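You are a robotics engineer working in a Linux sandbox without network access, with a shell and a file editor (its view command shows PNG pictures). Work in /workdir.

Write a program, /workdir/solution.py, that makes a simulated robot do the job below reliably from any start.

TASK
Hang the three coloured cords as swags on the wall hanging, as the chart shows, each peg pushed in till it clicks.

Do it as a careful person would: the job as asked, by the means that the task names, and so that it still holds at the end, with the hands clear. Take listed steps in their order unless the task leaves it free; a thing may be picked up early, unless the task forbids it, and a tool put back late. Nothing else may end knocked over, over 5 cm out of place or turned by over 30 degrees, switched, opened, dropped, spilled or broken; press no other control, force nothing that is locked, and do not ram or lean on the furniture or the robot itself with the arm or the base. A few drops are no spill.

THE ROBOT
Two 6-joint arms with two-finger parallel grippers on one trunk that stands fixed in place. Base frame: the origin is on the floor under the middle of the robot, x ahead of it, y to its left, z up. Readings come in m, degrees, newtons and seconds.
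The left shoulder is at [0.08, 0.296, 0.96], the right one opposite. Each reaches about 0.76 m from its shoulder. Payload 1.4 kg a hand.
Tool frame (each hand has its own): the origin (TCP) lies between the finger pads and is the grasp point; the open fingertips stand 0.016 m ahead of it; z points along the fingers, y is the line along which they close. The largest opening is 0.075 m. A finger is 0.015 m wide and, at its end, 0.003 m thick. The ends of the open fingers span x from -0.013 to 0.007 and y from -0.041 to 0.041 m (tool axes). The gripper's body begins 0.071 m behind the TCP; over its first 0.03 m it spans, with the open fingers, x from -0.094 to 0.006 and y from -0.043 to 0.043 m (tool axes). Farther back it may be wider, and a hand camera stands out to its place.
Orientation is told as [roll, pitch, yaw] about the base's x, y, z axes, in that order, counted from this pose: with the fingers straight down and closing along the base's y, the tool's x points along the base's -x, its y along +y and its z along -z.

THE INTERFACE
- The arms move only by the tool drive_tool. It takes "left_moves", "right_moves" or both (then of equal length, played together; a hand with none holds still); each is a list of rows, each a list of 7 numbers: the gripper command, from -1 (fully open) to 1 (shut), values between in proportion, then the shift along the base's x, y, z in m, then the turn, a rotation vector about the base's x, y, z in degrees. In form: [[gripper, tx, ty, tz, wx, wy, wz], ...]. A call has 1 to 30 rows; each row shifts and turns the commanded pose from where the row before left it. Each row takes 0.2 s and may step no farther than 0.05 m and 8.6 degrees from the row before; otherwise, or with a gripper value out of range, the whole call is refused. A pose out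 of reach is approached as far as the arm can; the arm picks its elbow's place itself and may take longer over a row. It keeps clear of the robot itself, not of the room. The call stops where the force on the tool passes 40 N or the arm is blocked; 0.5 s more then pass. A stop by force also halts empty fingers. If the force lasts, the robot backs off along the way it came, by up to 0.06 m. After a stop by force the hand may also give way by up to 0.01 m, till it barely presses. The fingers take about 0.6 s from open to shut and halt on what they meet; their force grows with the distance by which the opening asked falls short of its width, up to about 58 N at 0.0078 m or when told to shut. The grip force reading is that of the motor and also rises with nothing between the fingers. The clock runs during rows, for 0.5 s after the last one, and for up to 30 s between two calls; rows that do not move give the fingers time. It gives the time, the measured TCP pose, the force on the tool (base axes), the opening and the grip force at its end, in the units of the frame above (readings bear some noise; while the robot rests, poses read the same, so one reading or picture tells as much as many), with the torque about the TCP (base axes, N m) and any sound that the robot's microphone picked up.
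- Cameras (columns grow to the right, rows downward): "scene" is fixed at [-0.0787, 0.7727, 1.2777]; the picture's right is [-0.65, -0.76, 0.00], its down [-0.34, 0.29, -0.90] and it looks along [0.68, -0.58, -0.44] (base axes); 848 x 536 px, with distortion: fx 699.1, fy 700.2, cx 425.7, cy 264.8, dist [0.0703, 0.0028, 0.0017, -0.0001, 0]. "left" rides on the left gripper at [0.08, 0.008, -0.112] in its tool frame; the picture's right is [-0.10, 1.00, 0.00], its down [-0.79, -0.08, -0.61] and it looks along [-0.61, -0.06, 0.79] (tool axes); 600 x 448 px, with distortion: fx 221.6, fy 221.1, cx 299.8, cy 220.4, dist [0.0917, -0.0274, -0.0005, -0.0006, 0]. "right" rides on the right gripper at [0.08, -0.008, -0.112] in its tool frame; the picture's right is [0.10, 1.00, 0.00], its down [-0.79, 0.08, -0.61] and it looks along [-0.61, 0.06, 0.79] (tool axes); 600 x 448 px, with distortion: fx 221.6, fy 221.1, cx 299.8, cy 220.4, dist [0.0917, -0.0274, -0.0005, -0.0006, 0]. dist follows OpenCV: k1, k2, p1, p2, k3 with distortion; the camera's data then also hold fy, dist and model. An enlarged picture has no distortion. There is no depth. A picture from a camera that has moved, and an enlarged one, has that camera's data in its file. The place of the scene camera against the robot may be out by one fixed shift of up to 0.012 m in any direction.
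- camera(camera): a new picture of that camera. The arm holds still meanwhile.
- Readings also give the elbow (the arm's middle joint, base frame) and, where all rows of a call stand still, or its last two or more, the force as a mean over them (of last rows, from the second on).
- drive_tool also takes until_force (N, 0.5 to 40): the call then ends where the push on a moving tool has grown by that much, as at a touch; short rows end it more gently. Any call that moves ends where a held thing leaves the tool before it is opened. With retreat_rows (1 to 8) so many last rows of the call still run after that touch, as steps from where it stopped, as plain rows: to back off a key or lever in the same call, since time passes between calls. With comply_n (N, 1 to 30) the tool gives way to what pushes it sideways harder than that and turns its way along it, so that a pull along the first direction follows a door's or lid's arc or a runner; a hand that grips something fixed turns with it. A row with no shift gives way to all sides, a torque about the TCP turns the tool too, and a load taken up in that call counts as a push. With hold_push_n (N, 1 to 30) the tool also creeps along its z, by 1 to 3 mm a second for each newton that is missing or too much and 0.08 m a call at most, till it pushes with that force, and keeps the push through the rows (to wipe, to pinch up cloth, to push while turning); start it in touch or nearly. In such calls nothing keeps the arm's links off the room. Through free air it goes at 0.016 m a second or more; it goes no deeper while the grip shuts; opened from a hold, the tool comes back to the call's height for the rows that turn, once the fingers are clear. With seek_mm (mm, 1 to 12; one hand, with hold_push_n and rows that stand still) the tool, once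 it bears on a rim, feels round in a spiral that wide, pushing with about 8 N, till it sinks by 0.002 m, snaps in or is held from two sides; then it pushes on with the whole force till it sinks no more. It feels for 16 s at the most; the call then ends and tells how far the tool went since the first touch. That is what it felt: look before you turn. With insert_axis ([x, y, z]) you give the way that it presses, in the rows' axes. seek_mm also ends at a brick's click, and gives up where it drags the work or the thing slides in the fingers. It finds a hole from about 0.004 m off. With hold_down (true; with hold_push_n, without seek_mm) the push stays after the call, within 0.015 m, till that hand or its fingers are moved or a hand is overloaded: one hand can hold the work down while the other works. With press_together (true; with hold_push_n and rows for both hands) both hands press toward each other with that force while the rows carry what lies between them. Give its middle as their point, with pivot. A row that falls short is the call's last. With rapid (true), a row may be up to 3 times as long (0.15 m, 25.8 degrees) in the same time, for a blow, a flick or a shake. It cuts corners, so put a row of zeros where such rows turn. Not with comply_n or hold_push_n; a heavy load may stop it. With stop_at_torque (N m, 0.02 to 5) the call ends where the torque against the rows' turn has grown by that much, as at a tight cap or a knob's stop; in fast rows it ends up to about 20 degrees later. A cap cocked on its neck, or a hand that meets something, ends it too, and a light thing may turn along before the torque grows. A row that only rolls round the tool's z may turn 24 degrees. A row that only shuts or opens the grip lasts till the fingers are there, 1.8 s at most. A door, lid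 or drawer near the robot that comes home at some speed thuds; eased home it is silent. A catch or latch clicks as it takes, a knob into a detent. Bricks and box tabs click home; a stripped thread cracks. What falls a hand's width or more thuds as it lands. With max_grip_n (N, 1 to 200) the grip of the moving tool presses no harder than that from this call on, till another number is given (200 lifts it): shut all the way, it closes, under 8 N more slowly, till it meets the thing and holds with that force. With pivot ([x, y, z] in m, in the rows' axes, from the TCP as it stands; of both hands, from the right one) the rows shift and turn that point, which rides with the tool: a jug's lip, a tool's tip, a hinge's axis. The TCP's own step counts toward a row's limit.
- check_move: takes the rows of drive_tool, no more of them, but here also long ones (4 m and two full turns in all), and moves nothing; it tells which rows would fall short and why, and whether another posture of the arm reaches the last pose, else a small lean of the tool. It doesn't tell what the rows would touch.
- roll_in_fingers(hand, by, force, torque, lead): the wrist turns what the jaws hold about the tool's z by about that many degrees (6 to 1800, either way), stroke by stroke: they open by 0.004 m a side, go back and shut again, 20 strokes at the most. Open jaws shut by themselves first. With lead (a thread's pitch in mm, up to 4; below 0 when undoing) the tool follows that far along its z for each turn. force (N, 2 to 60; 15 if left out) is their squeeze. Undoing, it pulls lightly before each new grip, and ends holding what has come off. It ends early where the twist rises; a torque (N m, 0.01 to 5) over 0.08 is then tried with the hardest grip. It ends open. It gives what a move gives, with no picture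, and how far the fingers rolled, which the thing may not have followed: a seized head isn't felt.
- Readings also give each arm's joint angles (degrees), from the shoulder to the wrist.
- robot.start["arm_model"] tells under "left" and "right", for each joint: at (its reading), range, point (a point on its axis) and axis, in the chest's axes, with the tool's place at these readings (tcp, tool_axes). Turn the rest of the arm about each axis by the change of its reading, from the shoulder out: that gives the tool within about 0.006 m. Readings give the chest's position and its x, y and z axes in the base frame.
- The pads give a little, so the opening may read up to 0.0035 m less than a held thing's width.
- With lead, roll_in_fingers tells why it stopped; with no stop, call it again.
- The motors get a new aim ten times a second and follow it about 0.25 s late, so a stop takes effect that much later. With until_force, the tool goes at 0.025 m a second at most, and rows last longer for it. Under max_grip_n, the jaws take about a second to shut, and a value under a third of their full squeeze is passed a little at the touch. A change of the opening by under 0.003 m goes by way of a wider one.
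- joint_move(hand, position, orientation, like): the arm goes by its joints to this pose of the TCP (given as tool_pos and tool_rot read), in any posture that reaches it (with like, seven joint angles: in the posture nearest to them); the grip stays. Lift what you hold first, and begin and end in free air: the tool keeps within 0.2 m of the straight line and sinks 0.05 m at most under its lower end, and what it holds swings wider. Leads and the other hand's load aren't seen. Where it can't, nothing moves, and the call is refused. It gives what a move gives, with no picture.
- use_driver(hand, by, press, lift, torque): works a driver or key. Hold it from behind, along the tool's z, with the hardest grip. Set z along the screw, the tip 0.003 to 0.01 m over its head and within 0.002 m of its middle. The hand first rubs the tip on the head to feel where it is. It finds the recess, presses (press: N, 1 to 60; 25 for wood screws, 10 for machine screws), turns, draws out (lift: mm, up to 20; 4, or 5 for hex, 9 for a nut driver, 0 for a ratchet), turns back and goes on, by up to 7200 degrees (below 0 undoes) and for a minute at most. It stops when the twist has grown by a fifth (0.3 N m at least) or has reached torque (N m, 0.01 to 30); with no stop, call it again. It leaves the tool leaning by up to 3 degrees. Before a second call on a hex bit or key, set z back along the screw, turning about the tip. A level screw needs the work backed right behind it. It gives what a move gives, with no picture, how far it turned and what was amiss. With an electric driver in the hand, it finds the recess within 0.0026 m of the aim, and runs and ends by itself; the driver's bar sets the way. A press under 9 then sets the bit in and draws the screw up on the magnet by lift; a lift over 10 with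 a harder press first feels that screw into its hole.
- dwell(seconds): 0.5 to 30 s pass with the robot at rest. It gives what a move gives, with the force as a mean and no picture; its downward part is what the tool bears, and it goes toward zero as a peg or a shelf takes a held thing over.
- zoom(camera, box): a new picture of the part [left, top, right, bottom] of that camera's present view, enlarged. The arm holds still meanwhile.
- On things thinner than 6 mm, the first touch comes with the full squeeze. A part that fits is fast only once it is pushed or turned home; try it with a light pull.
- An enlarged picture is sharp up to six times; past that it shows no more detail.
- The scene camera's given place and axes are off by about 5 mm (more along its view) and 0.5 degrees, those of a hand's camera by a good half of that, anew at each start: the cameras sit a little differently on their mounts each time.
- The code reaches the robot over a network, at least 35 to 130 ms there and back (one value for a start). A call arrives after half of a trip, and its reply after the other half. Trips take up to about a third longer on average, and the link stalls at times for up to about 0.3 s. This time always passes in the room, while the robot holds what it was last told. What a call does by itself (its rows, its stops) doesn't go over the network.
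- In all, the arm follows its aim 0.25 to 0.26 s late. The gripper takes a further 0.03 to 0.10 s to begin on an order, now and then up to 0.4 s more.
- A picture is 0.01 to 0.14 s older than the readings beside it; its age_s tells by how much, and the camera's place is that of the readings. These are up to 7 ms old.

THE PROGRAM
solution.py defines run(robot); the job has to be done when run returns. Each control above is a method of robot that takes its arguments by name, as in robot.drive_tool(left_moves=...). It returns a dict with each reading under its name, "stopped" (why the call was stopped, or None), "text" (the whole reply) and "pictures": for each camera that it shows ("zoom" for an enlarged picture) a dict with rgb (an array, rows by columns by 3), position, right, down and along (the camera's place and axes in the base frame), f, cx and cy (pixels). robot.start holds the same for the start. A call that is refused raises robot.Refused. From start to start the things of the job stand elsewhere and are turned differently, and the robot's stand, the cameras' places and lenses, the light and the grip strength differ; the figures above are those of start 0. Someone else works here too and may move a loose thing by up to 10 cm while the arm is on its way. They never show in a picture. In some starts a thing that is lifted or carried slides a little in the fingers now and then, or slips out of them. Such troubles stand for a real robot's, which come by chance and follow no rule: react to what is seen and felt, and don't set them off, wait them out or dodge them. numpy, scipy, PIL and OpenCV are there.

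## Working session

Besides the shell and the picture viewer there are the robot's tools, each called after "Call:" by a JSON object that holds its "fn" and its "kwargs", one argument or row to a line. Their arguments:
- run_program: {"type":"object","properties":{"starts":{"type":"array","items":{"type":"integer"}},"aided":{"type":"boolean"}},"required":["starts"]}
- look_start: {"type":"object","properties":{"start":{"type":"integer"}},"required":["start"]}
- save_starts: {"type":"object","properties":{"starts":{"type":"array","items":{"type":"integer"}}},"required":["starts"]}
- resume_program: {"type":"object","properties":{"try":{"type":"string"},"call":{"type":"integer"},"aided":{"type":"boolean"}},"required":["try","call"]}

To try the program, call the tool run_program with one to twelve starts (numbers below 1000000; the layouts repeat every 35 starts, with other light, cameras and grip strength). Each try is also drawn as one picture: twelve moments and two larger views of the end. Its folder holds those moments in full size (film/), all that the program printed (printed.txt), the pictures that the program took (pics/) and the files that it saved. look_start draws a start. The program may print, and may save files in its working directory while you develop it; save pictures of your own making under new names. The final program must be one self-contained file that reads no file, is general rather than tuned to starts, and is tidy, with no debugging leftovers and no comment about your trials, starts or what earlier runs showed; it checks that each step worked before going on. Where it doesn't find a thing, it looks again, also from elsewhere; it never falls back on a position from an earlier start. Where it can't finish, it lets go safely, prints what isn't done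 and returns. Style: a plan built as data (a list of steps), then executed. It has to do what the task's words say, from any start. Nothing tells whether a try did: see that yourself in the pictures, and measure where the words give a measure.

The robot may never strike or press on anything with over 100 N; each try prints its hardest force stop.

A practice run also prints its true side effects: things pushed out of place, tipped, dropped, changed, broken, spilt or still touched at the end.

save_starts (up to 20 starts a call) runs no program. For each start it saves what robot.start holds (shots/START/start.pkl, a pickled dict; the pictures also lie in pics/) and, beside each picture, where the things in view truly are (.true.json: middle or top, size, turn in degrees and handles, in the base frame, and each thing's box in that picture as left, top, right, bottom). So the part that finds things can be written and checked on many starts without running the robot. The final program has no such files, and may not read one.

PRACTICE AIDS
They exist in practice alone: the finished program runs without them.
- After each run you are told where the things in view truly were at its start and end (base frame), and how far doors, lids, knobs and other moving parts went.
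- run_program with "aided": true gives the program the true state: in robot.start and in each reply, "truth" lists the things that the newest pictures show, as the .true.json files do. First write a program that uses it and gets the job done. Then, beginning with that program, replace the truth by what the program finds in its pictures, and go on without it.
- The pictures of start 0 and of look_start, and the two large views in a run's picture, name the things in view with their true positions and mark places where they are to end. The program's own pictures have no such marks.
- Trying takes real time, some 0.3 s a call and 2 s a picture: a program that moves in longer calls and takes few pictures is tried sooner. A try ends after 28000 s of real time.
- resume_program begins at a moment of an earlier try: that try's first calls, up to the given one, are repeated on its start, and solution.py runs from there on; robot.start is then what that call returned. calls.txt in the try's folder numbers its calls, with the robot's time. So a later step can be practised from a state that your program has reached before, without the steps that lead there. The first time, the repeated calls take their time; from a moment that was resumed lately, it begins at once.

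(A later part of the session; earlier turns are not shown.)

```bash
cd /workdir && cat src/f_fingers.py src/g_arm.py
```

```text
# ---------------------------------------------------------------- the fingers in their own camera

# The outline of a finger's end in tool axes, with y counted outward from its pad.
FINGER_OUTLINE = 1e-3 * np.array([(-17.5, 0, 2.5), (-5, 0, 15.5), (6.5, 0, 16.5), (7.5, 0.5, 16.5),
                                  (7.5, 3, 16.5), (5, 8.4, -7)])


def fit_fingers(view, tool, width):
    """Where the picture puts the tool, and the share of the fingers' outline that was found."""
    dots = [(a + (b - a) * t, unit(b - a)) for a, b in zip(FINGER_OUTLINE, FINGER_OUTLINE[1:])
            for t in np.linspace(0.1, 0.9, 3 + int(length(b - a) / 0.0015))]
    points, tangents = (np.array(column) for column in zip(*dots))
    points = points + [0, width / 2, 0]
    points, tangents = (np.concatenate([a, a * [1, -1, 1]]) for a in (points, tangents))
    along = view.project(tool.world(points + 1e-4 * tangents)) - view.project(tool.world(points))
    sight = axes_along(tool.p - view.camera.p)

    def found(shifts, slack):
        uv = view.project(tool.world(points) + shifts[:, None])
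        return np.mean(1 / (1 + (view.gap_to_edge(uv, np.broadcast_to(along, uv.shape)) / slack) ** 2), axis=1)

    shifts = 1e-3 * np.mgrid[-12:12.1:3, -11:11.1:0.7, -11:11.1:0.7].reshape(3, -1).T @ sight.T
    doubt = spread(sight, (0.005,) * 3, sight, (0.4 * DEG, 0.01 * DEG, 0.01 * DEG))
    tool = settle_on_edges(view, tool.shifted(shifts[np.argmax(found(shifts, 3))]), tool, doubt,
                           lambda _: (points, tangents), (5, 4, 3, 3))
    return tool, float(found(np.zeros((1, 3)), 2)[0])
# ---------------------------------------------------------------- arms

FINGERS_DOWN = np.diag([-1.0, 1.0, -1.0])
FULL_OPENING, OPEN, AJAR = 0.075, 0.042, 0.031
SHOULDER_BEAM = ((-0.15, -0.405, 0.81), (0.16, 0.405, 0.86))

# Balls (x, y, z, radius in tool axes) that cover the half-open fingers, the gripper, the wrist and the camera.
HAND_BALLS = 1e-3 * np.array(
    [(x, side * y, z, r) for side in (1, -1) for x, y, z, r in (
        (0, 23, 8, 7), (-12, 26, -20, 13), (-14, 32, -52, 18), (-50, 28, -58, 18), (-20, 26, -85, 24), (-72, 26, -85, 24))]
    + [(-44, 0, -125, 33), (-44, 0, -175, 50), (30, 0, -135, 15), (89, 0, -123, 22)])


class Setback(Exception):
    """A step did not work out."""


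def hand_axes(yaw, pitch):
    """The tool's axes with its camera behind it and its fingers leaning forward by `pitch`."""
    return turn(yaw * UP) @ turn([0, -pitch, 0]) @ FINGERS_DOWN


class Chain:
    """The kinematics of one arm."""

    def __init__(self, model, chest):
        self.moving = [i for i, axis in enumerate(model["axis"]) if length(axis) > 0.5]
        self.rest = np.radians(model["at"])[self.moving]
        self.low, self.high = np.radians(model["range"])[self.moving].T
        self.points = chest.world(model["point"])[self.moving]
        self.axes = unit(np.array(model["axis"])[self.moving] @ chest.R.T)
        self.tool = chest @ Pose(model["tcp"], squared_up(np.transpose(model["tool_axes"])))
        self.span = length(np.diff(self.points[1:4], axis=0)).sum()

    def state(self, joints):
        """The tool's pose, the Jacobian and a point on each joint."""
        R, t, points, axes = np.eye(3), np.zeros(3), [], []
        for point, axis, angle in zip(self.points, self.axes, joints - self.rest):
            points.append(R @ point + t)
            axes.append(R @ axis)
            spin = cv2.Rodrigues(axis * angle)[0]
            R, t = R @ spin, t + R @ (point - spin @ point)
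        pose = Pose(t, R) @ self.tool
        return pose, np.hstack([np.cross(axes, pose.p - points), axes]).T, np.array(points)

    def pose(self, joints):
        return self.state(joints)[0]

    def solve(self, pose, seed=None, spare=0.0):
        """Joint angles for the pose, or None. `spare` is reach that has to be left over."""
        if seed is None:
            seed = np.array([0, 35, 85, 40, 90, 0]) * DEG
            seed[0] = self.axes[0, 2] * heading(pose.world([-0.044, 0, -0.166]) - self.points[0])
        joints, room = seed, 8 * spare
        for _ in range(40):
            now, jacobian, points = self.state(joints)
            miss = now.step_to(pose)
            if np.abs(miss).max() < 2e-5:
                return joints if length(points[3] - points[1]) < self.span - spare else None
            step = np.linalg.solve(jacobian.T @ jacobian + 1e-5 * np.eye(6), jacobian.T @ miss)
            joints = np.clip(joints + step * min(1, 0.5 / np.abs(step).max()), self.low + room, self.high - room)
        return None


class Arm:
    """One arm with its gripper and camera.

    `joints` and `aim` are read and commanded joint angles; adding `bias` gives the true ones.
    """
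    STIFFNESS = np.array([80.0, 80, 80, 11, 11, 11])

    def __init__(self, robot, side):
        start = robot.start
        self.robot, self.side = robot, side
        self.outward = 1 if side == "left" else -1
        self.chain = Chain(start["arm_model"][side], Pose(start["chest position"], np.transpose(start["chest axes"])))
        self.bias = np.zeros(6)
        self.clicks = 0
        self.calibrated = False
        self.held = None
        self._read(start)
        self.aim = self.joints.copy()
        self.opening = self.width
        self.lens = View(start["pictures"][side])
        self.given_mount = self.chain.pose(self.joints).inverse() @ self.lens.camera
        self.mount = self.given_mount

    @property
    def pose(self):
        return self.chain.pose(self.joints + self.bias)

    def _read(self, reply):
        self.joints = np.radians(reply[self.side + "_joint angles"])[self.chain.moving]
        axes = Rotation.from_euler("xyz", reply[self.side + "_tool_rot"], degrees=True).as_matrix() @ FINGERS_DOWN
        self._read_pose(Pose(reply[self.side + "_tool_pos"], axes))
        self.width = reply[self.side + "_gripper_width"]
        self.force = np.array(reply[self.side + "_force"])
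        heard = " ".join(line for line in reply["text"].lower().splitlines() if line.startswith("heard"))
        self.clicks += "snap" in heard or "click" in heard

    def _read_pose(self, pose):
        finer = self.chain.solve(pose, self.joints)
        if finer is not None and np.abs(finer - self.joints).max() < 3 * DEG:
            self.joints = finer

    def joints_for(self, pose, seed=None):
        true = self.chain.solve(pose, self.joints + self.bias if seed is None else seed + self.bias)
        if true is None:
            true = self.chain.solve(pose)
        if true is None:
            raise Setback(f"the {self.side} arm cannot reach {np.round(pose.p, 2)}")
        return true - self.bias

    def strain(self, *poses, spare=0.006):
        """How near the poses bring the wrist to its limits (0 to 1), or None if one cannot be taken."""
        worst = 0.0
        for pose in poses:
            if length(pose.world([-0.044, 0, -0.166]) - self.chain.points[1]) > self.chain.span + 0.1:
                return None
            joints = self.chain.solve(pose, spare=spare)
            if joints is None:
                return None
            foot, shoulder, elbow = self.chain.state(joints)[2][:3]
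            own = np.r_[np.linspace(foot, shoulder, 3), np.linspace(shoulder, elbow, 8)]
            balls = pose.world(HAND_BALLS[:, :3])
            gaps = np.minimum(length(balls[:, None] - own).min(1) - 0.05, gap_to_box(balls, SHOULDER_BEAM) - 0.015)
            if (gaps < HAND_BALLS[:, 3]).any():
                return None
            share = np.abs(2 * joints - self.chain.high - self.chain.low) / (self.chain.high - self.chain.low)
            worst = max(worst, share[4:].max())
        return worst

    def reaches(self, *poses, spare=0.006):
        return self.strain(*poses, spare=spare) is not None

    def bearing(self, point):
        return heading(point - self.chain.points[0])

    def stance(self, bearing, height=0.1, pitch=40 * DEG):
        """A pose high above the table, close to the shoulder."""
        return Pose(Pose.level(self.chain.points[0], bearing).world([0.29, 0, height]), hand_axes(bearing, pitch))

    def drawn_in(self, pose):
        """The nearest pose of that height in easy reach, toward or away from the shoulder."""
        inward = -turn(self.bearing(pose.p) * UP)[:, 0]
        for by in sorted(np.arange(-0.12, 0.3, 0.02), key=abs):
            if self.reaches(pose.shifted(by * inward), spare=0.012):
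                return pose.shifted(by * inward)
        raise Setback(f"the {self.side} arm finds no way past {np.round(pose.p, 2)}")

    def send(self, aims, **options):
        """Plays joint aims, one a row. Returns why the robot stopped early, or None."""
        rows, last = [], self.chain.pose(self.aim)
        grip = float(np.clip(1 - 2 * self.opening / FULL_OPENING, -1, 1))
        for aim in aims:
            pose = self.chain.pose(aim)
            step = last.step_to(pose)
            parts = int(max(length(step[:3]) / 0.049, length(step[3:]) / (8.4 * DEG))) + 1
            rows += [[grip, *(step[:3] / parts).tolist(), *(step[3:] / parts / DEG).tolist()]] * parts
            last = pose
        for first in range(0, len(rows), 30):
            reply = self.robot.drive_tool(**{self.side + "_moves": rows[first:first + 30]}, **options)
            self._read(reply)
            if reply["stopped"]:
                self.aim = self.joints.copy()
                return reply["stopped"]
        self.aim = np.array(aims[-1])
        return None

    def play(self, aims):
        stopped = self.send(aims)
        if stopped:
            raise Setback(stopped)

    def plan_glide(self, poses, speed=0.2):
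        """Joint aims, one a row, along straight lines through the poses."""
        way = [self.chain.pose(self.aim + self.bias), *poses]
        steps = [a.step_to(b) for a, b in zip(way, way[1:])]
        rows = np.array([max(length(s[:3]), 0.29 * length(s[3:])) / (0.2 * speed) for s in steps]) + 1e-6
        ends = np.cumsum(rows)
        aims = [self.aim]
        for at in np.linspace(0, ends[-1], int(np.ceil(ends[-1])) + 1)[1:]:
            leg = min(int(np.searchsorted(ends, at)), len(steps) - 1)
            aims.append(self.joints_for(way[leg].nudged(steps[leg] * (1 - (ends[leg] - at) / rows[leg])), aims[-1]))
            if np.abs(aims[-1] - aims[-2]).max() > 45 * DEG:
                raise Setback(f"the {self.side} arm cannot follow that way")
        return aims[1:]

    def glide(self, *poses, speed=0.2, easing=2):
        """Goes through the poses, easing in and out over so many rows."""
        aims = self.plan_glide(poses, speed)
        aims = np.array([self.aim] * (easing - 1) + aims + aims[-1:] * easing)
        self.play([aims[i:i + easing].mean(0) for i in range(len(aims) - easing + 1)])
        if length(self.pose.p - poses[-1].p) > 0.025:
            self.aim = self.joints.copy()
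            raise Setback(f"the {self.side} arm fell short of {np.round(poses[-1].p, 2)}")

    def land(self, pose):
        """Comes down to a pose at the table, slowly at the end, where something may touch."""
        self.glide(Pose([*pose.p[:2], max(self.pose.p[2], pose.p[2] + 0.012)], pose.R), pose.shifted(0.012 * UP), speed=0.1)
        self.glide(pose, speed=0.015)

    def nudge(self, shift):
        aim = self.joints_for(self.chain.pose(self.aim + self.bias).shifted(shift))
        self.play([(self.aim + aim) / 2, aim, aim])

    def settle(self, pose, rounds=2):
        """Works against the joints' friction till the tool is in place."""
        for _ in range(rounds):
            if length(pose.p - self.pose.p) > 0.0015:
                self.nudge(0.6 * np.clip(pose.p - self.pose.p, -0.006, 0.006))

    def press(self, pose, point, force, wiggle=0.0):
        """Aims the soft joints so that a point of the tool, held at that pose, pushes with just that force.

        A wiggle is a torque that circles round the push, which frees a pin that binds.
        """
        goal = self.joints_for(pose)
        yielding = self.chain.state(goal + self.bias)[1] / self.STIFFNESS
        aim = goal + np.r_[force, np.cross(pose.R @ point, force)] @ yielding
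        _, left, up = wiggle * axes_along(force).T @ yielding[3:]
        circle = [aim + left, aim + up, aim - left, aim - up, aim + left] if wiggle else []
        return self.send([*np.linspace(self.aim, aim, 4)[1:], *circle, aim])

    def set_opening(self, opening):
        self.opening = opening
        self.send([self.aim])

    def look(self, at, zoom):
        """An enlarged picture of the hand's camera, as near as may be around that place."""
        self.lens.camera = self.pose @ self.mount
        half = self.lens.size / 2 / zoom
        middle = np.clip(self.lens.project(at), half, self.lens.size - half)
        box = np.rint(np.r_[middle - half, middle + half]).astype(int).tolist()
        view = View(self.robot.zoom(camera=self.side, box=box)["pictures"]["zoom"])
        self._read_pose(Pose(view.camera.p, view.camera.R) @ self.given_mount.inverse())
        view.camera = self.pose @ self.mount
        return view
```

```bash
cd /workdir && cat src/h_bench.py
```

```text
# ---------------------------------------------------------------- what is known of the workplace

# A peg that lies on the table, and poses along its cord in the peg's own axes.
Sighting = namedtuple("Sighting", "peg trail")


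class Bench:
    """Finds the hanging and the pegs, and moves the hands among them."""
    SAFE_HEIGHT = 0.125
    # Places to look for a cord, in the hanging's axes, and how steeply to look down at each.
    LOOKOUTS = ((0.02, 0.31, 54), (0.05, -0.31, 52), (-0.08, 0.0, 58), (-0.08, -0.3, 64), (0.12, 0.26, 70),
                (0.18, -0.28, 66), (-0.08, 0.33, 64), (0.14, 0.0, 72), (0.03, -0.5, 56), (0.24, -0.33, 45))

    def __init__(self, robot):
        self.robot = robot
        self.arms = {side: Arm(robot, side) for side in ("left", "right")}
        self.stand = None
        self.stand_views = []
        self.seated = {}
        self.hints = {}

    def hole(self, number):
        return self.stand @ Pose(HOLES[number - 1])

    def on_table(self, x, y):
        return self.stand.world([x, y, TABLE + PEG.RADIUS])

    # ---- moving

    def clearance(self, *poses, swags=False):
        """The least gap between the hand at those poses and the hanging with its pegs."""
        boxes = [((0, -BAR_END, TABLE), (0.046, BAR_END, BAR_TOP)), ((0, -FOOT_END, TABLE), (FOOT_DEPTH, FOOT_END, FOOT_TOP))]
        for y in (HOLES[number - 1, 1] for number in self.seated):
            boxes.append(((-0.11, y - 0.06, TABLE), (0, y + 0.06, 0.01)) if swags
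                         else ((-0.045, y - 0.011, -0.011), (0, y + 0.011, 0.011)))
        balls = np.array([self.stand.local(pose.world(HAND_BALLS[:, :3])) for pose in poses])
        return min((gap_to_box(balls, box) - HAND_BALLS[:, 3]).min() for box in boxes)

    def raised(self, arm, pose, height):
        return arm.drawn_in(pose.shifted(max(0, self.stand.p[2] + height - pose.p[2]) * UP))

    def travel(self, arm, pose):
        """Takes an empty hand to the pose, over the top of the hanging unless the way is free."""
        for other in self.arms.values():
            if other is not arm:
                self.park(other)
        self._fly(arm, pose)

    def _fly(self, arm, pose):
        now = arm.pose
        line = [now.nudged(now.step_to(pose) * share) for share in np.linspace(0.1, 1, 12)]
        if self.stand is None or self.clearance(*line, swags=True) > 0.02:
            way = [pose]
        else:
            way = [self.raised(arm, now, self.SAFE_HEIGHT), self.raised(arm, pose, self.SAFE_HEIGHT), pose]
        try:
            arm.plan_glide(way)
        except Setback:
            middle = arm.stance(arm.bearing((now.p + pose.p) / 2), pitch=20 * DEG)
            way = [middle, pose] if self.stand is None else [
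                self.raised(arm, now, self.SAFE_HEIGHT), middle, self.raised(arm, pose, self.SAFE_HEIGHT), pose]
        arm.glide(*way)

    def park(self, arm):
        pose = arm.stance(arm.outward * 40 * DEG, 0.13, 20 * DEG)
        if length(arm.pose.p - pose.p) > 0.05:
            self._fly(arm, pose)

    def vantage(self, arm, at, distance, slope, yaws):
        """A pose from which the hand's camera has a free view of that place, or None."""
        for yaw in yaws:
            for farther in (1, 1.2, 0.85):
                for above_fingers in (26, 16):
                    axes = hand_axes(yaw, (52 + above_fingers) * DEG - slope)
                    eye = at + farther * distance * (turn(yaw * UP) @ [-np.cos(slope), 0, np.sin(slope)])
                    pose = Pose(eye - axes @ arm.mount.p, axes)
                    if arm.reaches(pose, spare=0.015) and (self.stand is None or self.clearance(pose, swags=True) > 0.025):
                        return pose
        return None

    # ---- the hanging

    def face_stand(self, arm, stand, aside=0.0, slope=36 * DEG):
        """Looks at the row of holes from the front, or as near to it as the arm gets."""
        yaw = stand.yaw + aside
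        toward = np.clip(wrapped(arm.bearing(stand.p) - yaw), -40 * DEG, 40 * DEG)
        pose = (self.vantage(arm, stand.p, 0.29, slope, (yaw, yaw + toward / 2, yaw + toward))
                or self.vantage(arm, stand.p, 0.29, 55 * DEG, (yaw, yaw + toward / 2, yaw + toward)))
        if pose is None:
            return None
        arm.opening = OPEN
        self.travel(arm, pose)
        return arm.look(stand.p - 0.02 * UP, 1.35)

    def find_stand(self):
        for outward, arm, pitch in product((-15, 30, -50, 5, 65, -30), self.arms.values(), (38, 12)):
            self.travel(arm, arm.stance(arm.outward * outward * DEG, 0.09, pitch * DEG))
            view = arm.look(arm.pose.world([0.03, 0, 0.02]), 1.4)
            for _ in range(4):
                stand, count = find_hole_row(view) if view else (None, 0)
                if count == len(HOLES):
                    self.stand = Pose.level(stand.p, stand.yaw)
                    self.note_stand(arm, view, stand)
                    return
                view = self.face_stand(arm, stand) if count else None
        raise Setback("the wall hanging is not to be seen")

    def note_stand(self, arm, view, guess):
        """Fits the hanging in a view, then all joint biases and its place to all views so far."""
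        stand, holes = fit_stand(view, guess)
        if len(holes) < 6:
            return False
        self.stand_views.append((arm, arm.joints.copy(), view.camera.inverse() @ stand))
        arms, before = list(self.arms.values()), self.stand
        usual = np.array([1, 1, 1, 2, 2, 2]) * DEG

        def unpack(z):
            return dict(zip(arms, z[:12].reshape(2, 6) * usual)), Pose.level(before.p + 0.01 * z[12:15], before.yaw + DEG * z[15])

        def misses(z):
            biases, level = unpack(z)
            gaps = [level.step_to(one.chain.pose(joints + biases[one]) @ one.mount @ seen)
                    for one, joints, seen in self.stand_views]
            return np.r_[(np.array(gaps) / np.repeat([0.0025, 0.5 * DEG], 3)).ravel(), z[:12]]

        biases, self.stand = unpack(least_squares(misses, np.zeros(16), loss="soft_l1", f_scale=2, max_nfev=15).x)
        for one in arms:
            one.bias = biases[one]
        return True

    def calibrate(self, side):
        """Learns where the camera sits on that hand, and how far the arm's readings are off."""
        arm, good, fingers_found = self.arms[side], 0, 0.0
        for aside, slope in ((0, 36), (22, 48), (-22, 28), (-10, 52), (12, 30), (0, 44)):
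            view = self.face_stand(arm, self.stand, aside * DEG, slope * DEG)
            if view is not None:
                row, count = find_hole_row(view)
                if count == len(HOLES) or good:
                    good += self.note_stand(arm, view, row if count == len(HOLES) else self.stand)
            if good == 3:
                break
        if not good:
            return
        for y in sorted((0.1, -0.1, 0.28, -0.28), key=lambda y: length(self.on_table(0, y) - arm.pose.p)):
            place = self.stand.world([-0.13, y, 0.0])
            pose = Pose(place, hand_axes(arm.bearing(place), 5 * DEG))
            pose = pose if arm.reaches(pose, spare=0.015) else arm.drawn_in(pose.shifted(0.1 * UP))
            self.travel(arm, pose)
            view = arm.look(arm.pose.p, 4)
            tool, found = fit_fingers(view, arm.pose, arm.width)
            if found > max(fingers_found, 0.5):
                arm.mount, fingers_found = tool.inverse() @ view.camera, found
            if found > 0.65:
                break
        arm.calibrated = True

    # ---- the pegs

    def examine(self, view, guess, colour, slack=0.006, swing=12 * DEG):
        """The pose of a peg of that colour near the guess, or None."""
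        away = guess.p - view.camera.p
        doubt = spread(axes_along(away), (0.03 * length(away), slack, slack), guess.R, (14 * DEG, 5 * DEG, swing))
        pose, quality = PEG.fit(view, guess, doubt)
        return pose if quality > PEG_QUALITY and self.colour_behind(view, pose) == colour else None

    @staticmethod
    def colour_behind(view, peg):
        return cord_colour(view, peg.world([(PEG.REAR - x, y, 0) for x in np.arange(0.003, 0.012, 0.001)
                                            for y in (-0.0015, 0, 0.0015)]))

    def is_loose(self, view, pose):
        """Whether what shows at that place is something else than a peg in its hole."""
        sight = unit(pose.p - view.camera.p)
        return all(length(np.cross(self.hole(n).world([-0.015, 0, 0]) - view.camera.p, sight)) > 0.016 for n in self.seated)

    def survey(self, colour, at, slope):
        """The loose pegs of a colour that a hand's camera finds around that place."""
        arms = sorted(self.arms.values(), key=lambda arm: (not arm.calibrated, length(arm.pose.p - at) / 3
                                                           + length(arm.chain.points[0] - at)))
        for arm, steeper in product(arms, (0, 12, 24, -12)):
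            pose = self.vantage(arm, at, 0.37, min(slope + steeper * DEG, 82 * DEG), (arm.bearing(at),))
            if pose is not None:
                break
        else:
            return []
        arm.opening = OPEN
        self.travel(arm, pose)
        table = TableMap(arm.look(at, 1.7), at, 0.3)
        likely = [(hue, guess) for hue, guess in table.likely_pegs() if self.is_loose(table.view, guess)]
        for hue, guess in likely[:4]:
            self.hints.setdefault(hue, guess.p)
        found = []
        for guess in [guess for hue, guess in likely if hue == colour][:4]:
            peg = self.examine(arm.look(guess.p, 6), guess, colour) if len(found) < self.loose_count(colour) else None
            if peg is not None and all(length(peg.p - other.peg.p) > 0.015 for other in found):
                mapped = Pose.level(table.view.at_height(table.view.project(peg.p), at[2]), peg.yaw)
                trail = [mapped.inverse() @ spot for spot in table.follow_cord(mapped)]
                found.append(Sighting(Pose.level(peg.p, peg.yaw), trail))
        return found

    def loose_count(self, colour):
        return 2 - list(self.seated.values()).count(colour)

    def search(self, colour):
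        """The loose pegs of a colour, looked for from one place after another."""
        lookouts = [(self.on_table(x, y), slope * DEG) for x, y, slope in self.LOOKOUTS]
        if colour in self.hints:
            hint = self.on_table(*self.stand.local(self.hints[colour])[:2])
            lookouts = [(hint, 56 * DEG)] + sorted(lookouts, key=lambda lookout: length(lookout[0] - hint))
        for at, slope in lookouts:
            found = self.survey(colour, at, slope)
            if found:
                self.hints[colour] = np.mean([seen.peg.world([-0.03, 0, 0]) for seen in found], axis=0)
                middle = self.on_table(*self.stand.local(self.hints[colour])[:2])
                if len(found) < self.loose_count(colour) or length(middle - at) > 0.12:
                    return max(self.survey(colour, middle, 60 * DEG), found, key=len)
                return found
        raise Setback(f"no loose {colour} peg is to be seen")
```

```bash
cd /workdir && cat src/d_peg.py src/e_stand.py
```

```text
# ---------------------------------------------------------------- pegs

class PegShape:
    """A peg's eight-sided head and its pin. x runs along the pin, from the peg's middle."""
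    RINGS = ((-0.024, 0.0055), (-0.019, 0.0105), (0.005, 0.0105), (0.008, 0.0077))
    REAR, SHOULDER, TIP = -0.024, 0.008, 0.024
    HEAD = np.array([-0.007, 0.0, 0.0])
    RADIUS, PIN_RADIUS = 0.0105, 0.003

    def __init__(self):
        angles = (np.arange(8) + 0.5) * np.pi / 4
        around = np.column_stack([0 * angles, np.cos(angles), np.sin(angles)]) / np.cos(np.pi / 8)
        corner = np.array([around * r + [x, 0, 0] for x, r in self.RINGS])
        beside = np.roll(corner, -1, axis=1)
        facet = unit(np.cross(beside[:-1] - corner[:-1], corner[1:] - corner[:-1]))
        end = np.tile([1.0, 0, 0], (1, 8, 1))
        facet = np.concatenate([-end, facet, end])
        edges = [(corner[i, k], beside[i, k], facet[i, k], facet[i + 1, k]) for i in range(4) for k in range(8)]
        edges += [(corner[i, k], corner[i + 1, k], facet[i + 1, k], facet[i + 1, k - 1])
                  for i in range(3) for k in range(8)]
        self.sparse, self.dense = (self._dotted(edges, gap) for gap in (0.0035, 0.001))

    @staticmethod
    def _dotted(edges, gap):
        dots = []
        for a, b, one, other in edges:
            count = max(1, round(length(b - a) / gap))
            dots += [(a + (b - a) * (i + 0.7) / (count + 0.4), unit(b - a), one, other) for i in range(count)]
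        return [np.array(column) for column in zip(*dots)]

    def seen_from(self, eyes, dots, held):
        """For eyes in the peg's axes: edge points, directions, which show, and which are outline."""
        points, tangents, one, other = dots
        faces = [eyes @ n.T - (points * n).sum(1) > 0.03 * length(eyes)[:, None] for n in (one, other)]
        shown, outline = faces[0] | faces[1], faces[0] ^ faces[1]
        shown &= (points[:, 0] > self.REAR + 1e-4) | outline | (points[:, 2] > 0.001)
        if held:
            shown &= (np.abs(points[:, 1]) < 0.0099) | (points[:, 2] > 0.003) | (points[:, 0] < -0.017)
        count = len(eyes)
        side = unit(np.cross([1.0, 0, 0], eyes))[:, None] * self.PIN_RADIUS
        spots = np.outer(np.linspace(self.SHOULDER + 0.002, self.TIP - 0.003, len(points) // 36), [1, 0, 0])
        pin = np.concatenate([spots + side, spots - side], axis=1)
        hidden_to = self.RINGS[2][0] - 0.011 * eyes[:, :1] / length(eyes[:, 1:])[:, None]
        return (np.concatenate([np.broadcast_to(points, (count,) + points.shape), pin], axis=1),
                np.concatenate([tangents, np.tile([1.0, 0, 0], (pin.shape[1], 1))]),
                np.concatenate([shown, pin[..., 0] > hidden_to], axis=1),
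                np.concatenate([outline & shown, np.zeros(pin.shape[:2], bool)], axis=1))

    def match(self, view, places, turns, slack, held):
        """For many poses: the share of edges found within `slack` pixels, and the outline's contrast."""
        eyes = np.einsum("nji,nj->ni", turns, view.camera.p - places)
        points, tangents, shown, outline = self.seen_from(eyes, self.sparse, held)
        used = shown.any(0)
        points, tangents, shown, outline = points[:, used], tangents[used], shown[:, used], outline[:, used]
        back = turns.transpose(0, 2, 1)
        world = points @ back + places[:, None]
        uv = view.project(world)
        along = view.project(world + 1e-3 * tangents @ back) - uv
        weight = shown * length(along)
        found = (weight / (1 + (view.gap_to_edge(uv, along) / slack) ** 2)).sum(1) / (weight.sum(1) + 1e-9)
        outward = uv - view.project(turns @ self.HEAD + places)[:, None]
        step = sample(view.brown, uv - 0.15 * outward) - sample(view.brown, uv + 0.15 * outward)
        return found, (step * weight * outline).sum(1) / ((weight * outline).sum(1) + 1e-9)

    def fit(self, view, prior, doubt, held=False):
        """The peg's pose near a guess, and how well the picture bears it out (0 to 1)."""
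        rng = np.random.default_rng(0)
        millimetre = view.scale_at(prior.p) * 1e-3

        def merit(z, slack_mm):
            steps = z @ doubt.T
            found, contrast = self.match(view, prior.p + steps[:, :3], turn(steps[:, 3:]) @ prior.R,
                                         max(1.2, slack_mm * millimetre), held)
            return found + (0.1 if held else 0.3 * min(1, slack_mm)) * contrast - 0.004 * (z ** 2).sum(1)

        z = 1.2 * rng.standard_normal((1500, 6))
        z = z[np.argsort(-merit(z, 1.8))[:16]]
        for slack_mm, kept in ((1.8, 16), (1.5, 16), (1.2, 12), (1.0, 12), (0.8, 10), (0.6, 8), (0.5, 6), (0.4, 5)):
            sight = axes_along(prior.p - view.camera.p)
            stride = slack_mm * spread(sight, (4e-3, 6e-4, 6e-4), prior.R, (4 * DEG, 2.5 * DEG, 2.5 * DEG))
            jumps = np.clip(rng.standard_normal((len(z), 36, 6)) @ np.linalg.solve(doubt, stride).T, -0.8, 0.8)
            jumps[:, 0] = 0
            tried = z[:, None] + jumps
            merits = merit(tried.reshape(-1, 6), slack_mm).reshape(len(z), -1)
            z = tried[np.arange(len(z)), merits.argmax(1)][np.argsort(-merits.max(1))[:kept]]
        poses = [self.polish(view, prior.nudged(doubt @ one), prior, doubt, held) for one in z]
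        z = np.array([np.linalg.solve(doubt, prior.step_to(pose)) for pose in poses])
        best = poses[int(np.argmax(merit(z, 0.2)))]
        return best, self.quality(view, best, held)

    def polish(self, view, pose, prior, doubt, held):
        def edges_of(now):
            points, tangents, shown, _ = self.seen_from(now.local(view.camera.p)[None], self.dense, held)
            return points[0, shown[0]], tangents[shown[0]]

        wide = max(2.5, 1e-3 * view.scale_at(pose.p))
        return settle_on_edges(view, pose, prior, doubt, edges_of, (wide, wide, max(2, wide / 2), 2.5, 2))

    def quality(self, view, pose, held=False):
        slack = max(1.2, 2e-4 * view.scale_at(pose.p))
        return float(self.match(view, pose.p[None], pose.R[None], slack, held)[0][0])


PEG = PegShape()
PEG_QUALITY = 0.4


def cord_colour(view, points):
    """The colour of the cord that runs through these places."""
    pixels = sample(view.soft, view.project(points)).reshape(-1, 3)
    chroma = np.ptp(pixels, axis=1)
    r, g, b = np.median(pixels[chroma >= np.median(chroma)], axis=0)
    hue = (r - g) / (max(r, g) - min(r, b) + 1e-6)
    if g + 8 < 1.12 * (b + 8):
        return None
    return "orange" if hue > 0.33 else "yellow" if hue > -0.3 else "green"


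class TableMap:
    """The table around a place as seen from above, at the height of a lying peg's axis."""
    CELL = 0.00125

    def __init__(self, view, middle, radius):
        self.view, self.corner = view, middle - [radius, radius, 0]
        ticks = np.arange(0, 2 * radius, self.CELL)
        x, y = np.meshgrid(ticks, ticks)
        uv = view.project(self.corner + np.dstack([x, y, 0 * x]))
        self.shown = view.shows(uv)
        self.brown = sample(view.brown, uv) * self.shown
        tone = np.log(cv2.blur(sample(view.soft, uv), (3, 3)) + 20)
        ridge = cv2.morphologyEx(tone[..., 1] - tone[..., 2], cv2.MORPH_TOPHAT, self._disc(0.008).astype(np.uint8))
        self.ridge = (ramp(ridge, 0.06, 0.22) * self.shown).astype(np.float32)

    def _disc(self, outer, inner=-1):
        n = int(outer / self.CELL)
        away = np.hypot(*np.mgrid[-n:n + 1, -n:n + 1]) * self.CELL
        return ((away <= outer) & (away > inner)).astype(np.float32)

    def cord_at(self, points):
        return sample(self.ridge, (points - self.corner)[..., :2] / self.CELL)

    def likely_pegs(self):
        """Brown lumps with a cord leading off: (colour, rough pose), the clearest first."""
        inside, around = (cv2.filter2D(self.brown, -1, k / k.sum()) for k in (self._disc(0.0115), self._disc(0.031, 0.025)))
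        lump = cv2.GaussianBlur(inside - around, (0, 0), 2)
        back, aside, bend = np.meshgrid(np.arange(0.002, 0.04, 0.002), (-0.005, -0.0025, 0, 0.0025, 0.005),
                                        (-26, -16, -8, 0, 8, 16, 26), indexing="ij")
        arcs = np.stack([-0.02 - back, aside + bend * back ** 2 / 2, 0 * back], -1).reshape(len(back), -1, 3)
        yaws = np.arange(0, 360, 8) * DEG
        fans = np.array([arcs @ turn(yaw * UP).T for yaw in yaws])
        cost = (15 * np.abs(aside) + 0.004 * np.abs(bend))[0].ravel()
        found = []
        for row, column in np.argwhere((lump > 0.28) & (lump == ndimage.maximum_filter(lump, 15)) & self.shown):
            head = self.corner + np.array([column, row, 0]) * self.CELL
            cord = self.cord_at(head + fans).mean(1) - cost
            way, arc = np.unravel_index(cord.argmax(), cord.shape)
            if cord.max() > 0.4:
                pose = Pose.level(head, yaws[way]) @ Pose(-PEG.HEAD)
                found.append((cord.max() * lump[row, column], cord_colour(self.view, head + fans[way, :, arc]), pose))
        return [one[1:] for one in sorted(found, key=lambda one: -one[0])]

    def follow_cord(self, peg, far=0.16, stride=0.005):
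        """Poses along the cord behind a peg, each facing the way to the peg."""
        trails = [(0.0, [Pose.level(peg.world([PEG.REAR, 0, 0]), peg.yaw)])]
        for _ in range(int(far / stride)):
            longer = {}
            for merit, trail in trails:
                for bend in np.arange(-18, 19, 6) * DEG:
                    on = Pose.level(trail[-1].p, trail[-1].yaw + bend) @ Pose([-stride, 0, 0])
                    gain = merit + self.cord_at(on.world([(0, y, 0) for y in (-0.002, 0, 0.002)])).mean() - 2 * bend ** 2
                    key = (*np.rint(on.p[:2] / 0.002), round(on.yaw / 0.2))
                    if key not in longer or gain > longer[key][0]:
                        longer[key] = (gain, trail + [on])
            trails = sorted(longer.values(), key=lambda one: -one[0])[:15]
        return [on for on in trails[0][1][3:] if self.cord_at(on.p[None])[0] > 0.4]
# ---------------------------------------------------------------- the wall hanging

# Its axes: the origin is the middle of the row of holes, x points into the bar, y to hole 1.
HOLE_PITCH = 0.044
HOLES = np.array([[0, (3.5 - i) * HOLE_PITCH, 0] for i in range(8)])
BAR_TOP, BAR_BOTTOM, BAR_END = 0.0314, -0.0162, 0.188
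FOOT_TOP, FOOT_BOTTOM, FOOT_END, FOOT_DEPTH = -0.0907, -0.1034, 0.214, 0.06
TABLE = -0.105


def dark_dots(view):
    """The middles of the solid, round, dark spots that lie on pale wood."""
    red = view.soft[..., 0] + 4
    paper = cv2.morphologyEx(red, cv2.MORPH_CLOSE, np.ones((1, int(view.f * 0.075) | 1), np.uint8))
    dots = []
    for level in (0.55, 0.7, 0.82):
        labels, _ = ndimage.label(red < level * paper)
        for number, box in enumerate(ndimage.find_objects(labels), 1):
            spots = np.argwhere(labels[box] == number)[:, ::-1] + [box[1].start, box[0].start]
            if not 9 <= len(spots) <= (view.f * 0.06) ** 2:
                continue
            sizes, axes = np.linalg.eigh(np.cov(spots.T, bias=True) + np.eye(2) / 12)
            radii, middle = 2 * np.sqrt(sizes), spots.mean(0)
            if len(spots) < 0.9 * np.pi * radii.prod() or radii[0] < 0.38 * radii[1]:
                continue
            angles = np.linspace(0, 2 * np.pi, 20, endpoint=False)
            ring = middle + (np.column_stack([np.cos(angles), np.sin(angles)]) * (1.3 * radii + 2)) @ axes.T
            r, g, b = np.log(sample(view.soft, ring) + 8).T
            wooden = np.median(g - b) > 0.1 and -0.1 < np.median(r - g) < np.median(g - b) + 0.1
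            if wooden and np.ptp(r) < 0.45 and view.shows(ring).all() and all(length(middle - d) > 4 for d in dots):
                dots.append(middle)
    return np.reshape(dots, (-1, 2))


def fit_stand(view, prior, slack=0.018):
    """The hanging's pose near a guess and the numbers of the holes seen, or None and nothing."""
    dots = dark_dots(view)
    expected = view.project(prior.world(HOLES))
    scales = np.array([view.scale_at(p) for p in prior.world(HOLES)])
    doubt = spread(prior.R, (slack,) * 3, prior.R, (3 * DEG, 2.5 * DEG, 3 * DEG))

    def through(numbers, marks):
        def misses(z):
            return np.r_[2 * (view.project(prior.nudged(doubt @ z).world(HOLES[numbers])) - marks).ravel(), z]
        solved = least_squares(misses, np.zeros(6), max_nfev=12)
        return prior.nudged(doubt @ solved.x), solved.cost

    def paired(places, within):
        gaps = length(places[:, None] - dots)
        numbers = np.flatnonzero(gaps.min(1) < np.maximum(within * scales, 1.2))
        return numbers, dots[gaps.argmin(1)[numbers]]

    trials = []
    for hole, dot in np.argwhere(length(expected[:, None] - dots) < slack * scales[:, None]):
        numbers, marks = paired(expected + (dots[dot] - expected[hole]) * scales[:, None] / scales[hole], 0.007)
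        for within in (0.003, 0.001, 0.0006):
            if len(numbers) >= 3:
                numbers, marks = paired(view.project(through(numbers, marks)[0].world(HOLES)), within)
        if len(numbers) >= 3:
            pose, cost = through(numbers, marks)
            trials.append((3 * len(numbers) - cost, pose, numbers, marks))
    if not trials:
        return None, []
    _, pose, numbers, marks = max(trials, key=lambda trial: trial[0])

    # The holes leave the lean about their row open; the long edges of bar and foot settle it.
    ys = np.linspace(-BAR_END, BAR_END, 60)
    edges = np.array([(0, y, z) for z in (FOOT_TOP, FOOT_BOTTOM, BAR_TOP, BAR_BOTTOM) for y in ys])
    leans = np.linspace(-8, 8, 81) * DEG
    tried = [pose @ Pose((0, 0, 0), turn([0, lean, 0])) for lean in leans]
    uv = np.array([view.project(one.world(edges)) for one in tried])
    along = np.array([view.project(one.world(edges + [0, 1e-3, 0])) for one in tried]) - uv
    found = np.sum(1 / (1 + (view.gap_to_edge(uv, along) / 1.5) ** 2), axis=1)
    return tried[int(np.argmax(ndimage.gaussian_filter1d(found, 1.5) - 0.3 * (leans / DEG) ** 2))], numbers + 1


def find_hole(view, guess):
    """The pose of the empty hole near the guess, or None."""
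    eye, rays = guess.local(view.camera.p), view.rays(dark_dots(view)) @ guess.R
    marks = eye - rays * eye[0] / rays[:, :1]
    if not len(marks) or length(marks).min() > 0.4 * HOLE_PITCH:
        return None
    return guess @ Pose(marks[length(marks).argmin()])


def stand_likeness(view, pose, span):
    """How clearly the bar's edges and the brown foot show along that stretch of holes (0 to 1)."""
    def line(z):
        return view.project(pose.world([(0, y, z) for y in np.linspace(-span / 2, span / 2, 40)]))

    slack = max(2.0, 0.003 * view.scale_at(pose.p))
    edges = [np.mean(view.gap_to_edge(uv, np.gradient(uv, axis=0)) < slack) for uv in map(line, (BAR_TOP, BAR_BOTTOM))]
    foot = max(sample(view.brown, line(z)).mean() for z in np.linspace(-0.12, -0.08, 12))
    return min(*edges, foot)


def find_hole_row(view):
    """The pose of the best row of evenly spaced holes and how many it has, with no guess to go by."""
    dots = dark_dots(view)
    dots = dots[view.rays(dots)[:, 2] < -0.1]
    flat = view.at_height(dots, view.camera.p[2] - 1)
    rows = set()
    for row in map(list, combinations(range(len(dots)), 2)):
        stride = length(flat[row[0]] - flat[row[1]]) / length(flat[row[0]] - view.camera.p)
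        if not HOLE_PITCH / 0.8 < stride < HOLE_PITCH / 0.12:
            continue
        for _ in range(2):
            while len(row) < 8:
                step = flat[row[-1]] - flat[row[-2]]
                near = int(np.argmin(length(flat - flat[row[-1]] - step)))
                aside = abs((dots[near] - dots[row[-1]]) @ (unit(dots[row[-1]] - dots[row[0]])[::-1] * [-1, 1]))
                if length(flat[near] - flat[row[-1]] - step) > 0.15 * length(step) or aside > 1.5:
                    break
                row.append(near)
            row.reverse()
        if len(row) >= 4:
            rows.add(min(tuple(row), tuple(row[::-1])))
    best = (0, None, 0)
    for row in map(list, rows):
        span = HOLE_PITCH * (len(row) - 1)
        if np.cross(flat[row[-1]] - view.camera.p, flat[row[0]] - view.camera.p)[2] < 0:
            row.reverse()
        ends = view.camera.p + (flat[[row[0], row[-1]]] - view.camera.p) * span / length(flat[row[0]] - flat[row[-1]])
        guess = Pose.level(ends.mean(0), heading(ends[0] - ends[1]) - np.pi / 2)
        holes = np.outer(np.linspace(span / 2, -span / 2, len(row)), [0, 1, 0])
        doubt = spread(guess.R, (0.05,) * 3, guess.R, (3 * DEG, 0.1 * DEG, 10 * DEG))
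        solved = least_squares(
            lambda z: np.r_[3 * (view.project(guess.nudged(doubt @ z).world(holes)) - dots[row]).ravel(), z], np.zeros(6))
        pose = guess.nudged(doubt @ solved.x)
        likeness = stand_likeness(view, pose, span)
        if likeness > 0.35 and likeness * len(row) > best[0]:
            best = (likeness * len(row), pose, len(row))
    return best[1:]
```

```bash
cd /workdir && cat spy.py stub_full.py brief.sh cords.py dev.py sub.py build.py mont.py; cat t7.py
```

```text
"""development only: logs"""
import numpy as np, builtins, pickle, os, time
np.set_printoptions(precision=4,suppress=True,linewidth=200)
_f=open('log.txt','a')
def log(*a): builtins.print(*a,file=_f,flush=True)
def mm(v): return np.round(np.asarray(v)*1000,1).tolist()
def dg(v): return np.round(np.degrees(v),1).tolist()
class Spy:
    def __init__(s,r): s.r=r; s.start=r.start; s.Refused=r.Refused; s.n=0; s.truth=r.start.get('truth',[]); s.clock=0
    def __getattr__(s,k):
        def f(**a):
            s.n+=1; r=getattr(s.r,k)(**a); s.clock=r.get('clock',s.clock)
            if k in('zoom','camera'): s.truth=r.get('truth',[])
            else:
                ex=[l for l in r['text'].split('\n') if not l.startswith(('left_','right_','chest','clock','left joints','right joints','stops so far'))]
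                if ex: log('   !!',s.n,k,ex)
            return r
        return f
    def pegs(s,c): return [(t['centre'],t['yaw']+90,t['tilt']) for t in s.truth if t['name']==c+' cord peg']
def hook(lib,robot):
    """wrap the library's functions so that each logs, and keep the views"""
    os.makedirs('views',exist_ok=True); t0=time.time()
    def P(p): return None if p is None else (mm(p.p),dg([p.yaw,np.arcsin(p.R[2,0])]))
    def wrap(owner,name,after):
        f=getattr(owner,name)
        def g(*a,**k):
            r=f(*a,**k)
            try: after(r,*a,**k)
            except Exception as e: log('hook error',name,repr(e))
            return r
        setattr(owner,name,g)
    calls=[]
    def keep(kind,v,*a):
        calls.append((kind,getattr(v,'n',0),a)); pickle.dump(calls,open('views/calls.pkl','wb'))
    def look(v,arm,at,zoom):
        import cv2
        v.n=robot.n; cv2.imwrite(f'views/{v.n:03d}.png',v.rgb[:,:,::-1].astype(np.uint8))
        pickle.dump(dict(p=v.camera.p,R=v.camera.R,f=v.f,c=v.centre,truth=robot.truth,side=arm.side,zoom=zoom,at=at),open(f'views/{v.n:03d}.pkl','wb'))
    wrap(lib.Arm,'look',look)
    wrap(lib,'find_hole_row',lambda r,v:(log(v.n,'row',r[1],P(r[0])),keep('row',v,r)))
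    wrap(lib,'fit_stand',lambda r,v,p,*a,**k:(log(v.n,'stand',r[0] and (mm(p.local(r[0].p)),dg(lib.turn_between(p.R,r[0].R)@p.R)),''.join(map(str,r[1]))),keep('stand',v,r,p)))
    wrap(lib,'fit_fingers',lambda r,v,t,w:(log(v.n,'fingers',mm(t.local(r[0].p)),round(r[1],2)),keep('fingers',v,r,t,w)))
    def fit(r,s,v,p,d,held=False):
        T=[t for t in robot.truth if 'peg' in t['name']]; e=''
        if T: t=min(T,key=lambda t:np.linalg.norm(t['centre']-r[0].p)); e=('truth',t['name'][0],mm(r[0].p-t['centre']),t['yaw']+90,t['tilt'])
        log(v.n,'held' if held else 'peg',P(r[0]),'moved',mm(p.local(r[0].p)),dg(lib.turn_between(p.R,r[0].R)@p.R),'q',round(r[1],2),lib.Bench.colour_behind(v,r[0]),*e); keep('peg',v,r,p,d,held)
    wrap(lib.PegShape,'fit',fit)
    wrap(lib.TableMap,'likely_pegs',lambda r,t:(log(t.view.n,'likely',[((c or '-')[0],*np.rint(p.p[:2]*1000).astype(int).tolist()) for c,p in r]),keep('likely',t.view,r,t.corner,len(t.brown))))
    wrap(lib.Bench,'calibrate',lambda r,b,side:log('calibrated',side,b.arms[side].calibrated,dg(b.arms[side].bias),P(b.stand),'t',robot.clock,round(time.time()-t0)))
    lib.note=lambda *a:log('  ',robot.n,f'{robot.clock:.0f}s',*[mm(x) if isinstance(x,np.ndarray) else x for x in a])
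    lib.print=lambda *a:(log('   !! PRINT',robot.n,*a),builtins.print(str(a[0])[:110]))
    co=lib.carry_out
    lib.carry_out=lambda j,s:(log('=====' if 'end of' in s.name else '--',s.name),co(j,s))[1]
    return wrap
import sys; sys.path.insert(0,'/workdir')
import lib, traceback
from spy import *
def run(robot):
    robot=Spy(robot); hook(lib,robot)
    try: lib.run(robot)
    except Exception: log('!! CRASH',traceback.format_exc()); print('CRASH')
#!/bin/bash
# brief.sh run [pattern]
sed -n '/=====/,$p' runs/$1/log.txt | grep -E "${2:-way|shift|feed|push|!!|Setback|pinch}" | grep -v "heard: snap'\]" | sed 's/, / /g; s/^ *//' | cut -c1-${3:-170}
import pickle,sys,glob,numpy as np
r=sys.argv[1]
for n in sys.argv[2:]:
    f=sorted(glob.glob(f'runs/{r}/views/[0-9]*.pkl'))[-1] if n=='last' else f'runs/{r}/views/{int(n):03d}.pkl'
    for t in pickle.load(open(f,'rb'))['truth']:
        if 'swag cord' in t['name'] and t['top_z']>0.75: print(n,t['name'][0],t['centre'],t['corners'],t['top_z'])
        elif 'peg' in t['name'] and t['centre'][2]>0.8: print('     ',t['name'][0],t['centre'],t['yaw'],t['tilt'])
        elif 'swag' in t['name'] and 'cord' not in t['name'] and n=='last': print(t)
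import numpy as np, cv2, json, pickle, glob
from scipy.spatial.transform import Rotation as Rot
from scipy.optimize import least_squares
from mont import mont
np.set_printoptions(precision=4,suppress=True,linewidth=160)
def loadpic(path):
    p=json.load(open(path[:-4]+'.json'))
    for k in ('position','right','down','along','dist'):
        if k in p: p[k]=np.array(p[k],float)
    p['rgb']=cv2.imread(path)[:,:,::-1].copy()
    return p
def start(s): return pickle.load(open(f'/workdir/shots/{s}/start.pkl','rb'))
def KD(p): return np.array([[p['f'],0,p['cx']],[0,p.get('fy',p['f']),p['cy']],[0,0,1]]),np.array(p.get('dist',np.zeros(5)),float)
def ray(p,uv):
    K,D=KD(p); n=cv2.undistortPoints(np.array(uv,float).reshape(-1,1,2),K,D).reshape(-1,2)
    d=n[:,:1]*p['right']+n[:,1:]*p['down']+p['along']; return d/np.linalg.norm(d,axis=1,keepdims=True)
def atz(p,uv,z):
    d=ray(p,uv); return p['position']+d*((z-p['position'][2])/d[:,2:])
def proj(p,X):
    K,D=KD(p); Q=(np.array(X,float).reshape(-1,3)-p['position'])@np.array([p['right'],p['down'],p['along']]).T
    return cv2.projectPoints(Q,np.zeros(3),np.zeros(3),K,D)[0].reshape(-1,2)
def drawpeg(im,v,pose,col=(0,255,255),held=False):
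    from lib import PEG
    pts,_,sh,_=PEG.seen_from(pose.local(v.camera.p)[None],PEG.dense,held)
    for u in v.project(pose.world(pts[0,sh[0]])):
        if v.shows(u): im[int(round(u[1])),int(round(u[0]))]=col; im[int(round(u[1]))+1,int(round(u[0]))]=col
def bgr(v): return v.rgb[:,:,::-1].astype(np.uint8).copy()
def crop(im,c,r,out=300):
    M=np.array([[out/2/r,0,out/2-c[0]*out/2/r],[0,out/2/r,out/2-c[1]*out/2/r]]); return cv2.warpAffine(im,M,(out,out))
def loadview(run,n):
    import lib
    d=pickle.load(open(f'/workdir/runs/{run}/views/{n:03d}.pkl','rb')); rgb=cv2.imread(f'/workdir/runs/{run}/views/{n:03d}.png')[:,:,::-1]
    v=lib.View(dict(rgb=rgb,position=d['p'],right=d['R'][:,0],down=d['R'][:,1],along=d['R'][:,2],f=d['f'],cx=d['c'][0],cy=d['c'][1])); v.d=d; return v
def calls(run): return pickle.load(open(f'/workdir/runs/{run}/views/calls.pkl','rb'))
def sub(f,a,b):
    f='/workdir/src/'+f+'.py' if '/' not in f and not f.endswith('.py') else f
    s=open(f).read(); assert s.count(a)==1,(f,a,s.count(a)); open(f,'w').write(s.replace(a,b))
def cut(f,a,b,new):
    f='/workdir/src/'+f+'.py'; s=open(f).read(); i=s.index(a); j=s.index(b,i) if b else len(s); open(f,'w').write(s[:i]+new+s[j:])
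import glob,sys
s='\n\n'.join(open(f).read() for f in sorted(glob.glob('/workdir/src/*.py')))
open('/workdir/lib.py','w').write(s)
import cv2,numpy as np,sys
def mont(ims,cols,out,scale=1.0,labels=None):
    ims=[cv2.resize(i,None,fx=scale,fy=scale,interpolation=cv2.INTER_AREA) if scale!=1 else i.copy() for i in ims]
    h=max(i.shape[0] for i in ims); w=max(i.shape[1] for i in ims)
    rows=(len(ims)+cols-1)//cols
    M=np.zeros((rows*h,cols*w,3),np.uint8)
    for k,i in enumerate(ims):
        if i.ndim==2: i=cv2.cvtColor(i,cv2.COLOR_GRAY2BGR)
        if labels: cv2.putText(i,str(labels[k]),(4,16),0,0.55,(0,0,255),2)
        M[k//cols*h:k//cols*h+i.shape[0],k%cols*w:k%cols*w+i.shape[1]]=i
    cv2.imwrite(out,M)
if __name__=='__main__':
    out,cols,scale=sys.argv[1],int(sys.argv[2]),float(sys.argv[3])
    fs=sys.argv[4:]
    ims=[cv2.imread(f) for f in fs]
    if 'shots' not in fs[0]: ims=[cv2.resize(i,None,fx=min(600/i.shape[1],448/i.shape[0]),fy=min(600/i.shape[1],448/i.shape[0]),interpolation=cv2.INTER_AREA) for i in ims]
    mont(ims,cols,out,scale,[f.split('/')[-1][:-4] if 'shots' not in f else f.split('/')[1] for f in fs])
from dev import *; from lib import *; import time,sys
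class R: pass
def truth(s):
    T={}
    for f in glob.glob(f'shots/{s}/**/*.true.json',recursive=True):
        j=json.load(open(f)); j=j if isinstance(j,list) else j.get('things',j)
        for t in j: T[(t['name'],str(t.get('centre')))]=t
    return list(T.values())
for s in range(35):
    T=truth(s); r=R(); r.start=start(s); j=Job(r); b=j.bench
    for a in b.arms.values(): a.calibrated=True
    tin=[t for t in T if t['name']=='bead tin']; m=[t for t in T if t['name']=='brown kit mailer']
    if not(tin or m): print(s,'?'); continue
    t=(tin or m)[0]; b.stand=Pose.level([*t['centre'][:2],.825],(t['yaw']+90)*DEG)@Pose([-.07,.52,0] if tin else [.01,.79,0])
    out=f'{s} {b.stand.p[0]:.2f} {b.stand.p[1]:.2f}'
    for c in CHART:
        P=[Pose.level(t['centre'],(t['yaw']+90)*DEG) for t in T if t['name']==c.colour+' cord peg']
        if len(P)==2:
            S=[]
            for p,q in (P,P[::-1]):
                w=p.local(q.p)[1]; sg=np.sign(w); rad=abs(w)/2; st=(c.length-np.pi*rad)/2-0.005; tr=[]
                for d in np.arange(.015,.16,.005):
                    an=max(0,d-st)/rad; tr.append(Pose.level([-.024-min(d,st)-rad*np.sin(an),sg*rad*(1-np.cos(an)),0],-sg*an))
                S.append(Sighting(p,tr))
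            t0=time.time(); ends,later,(e,arm,n,peg,pitch)=j.choose(c,S)
            if np.isfinite(e): out+=f' | {arm.side[0]}{n} {e-3*pitch:.1f} p{pitch/DEG:.0f}'
            else:
                try:
                    arm,n,peg,pl,spot,pitch,ab=j.plan_shift(c,ends,later); f=lambda p:(*np.rint(b.stand.local(p.p)[:2]*100).astype(int).tolist(),round((p.yaw-b.stand.yaw)/DEG))
                    out+=f' | SHIFT {arm.side[0]}{n} {f(peg)}->{f(pl)} spot{length(spot.p)*1e3:.0f} p{pitch/DEG:.0f} a{ab:.0f} {time.time()-t0:.0f}s'
                except Setback as x: out+=' | FAIL'
        else: out+=' | ?'
        for n in c.holes: b.seated[n]=c.colour
    print(out,flush=True)
```

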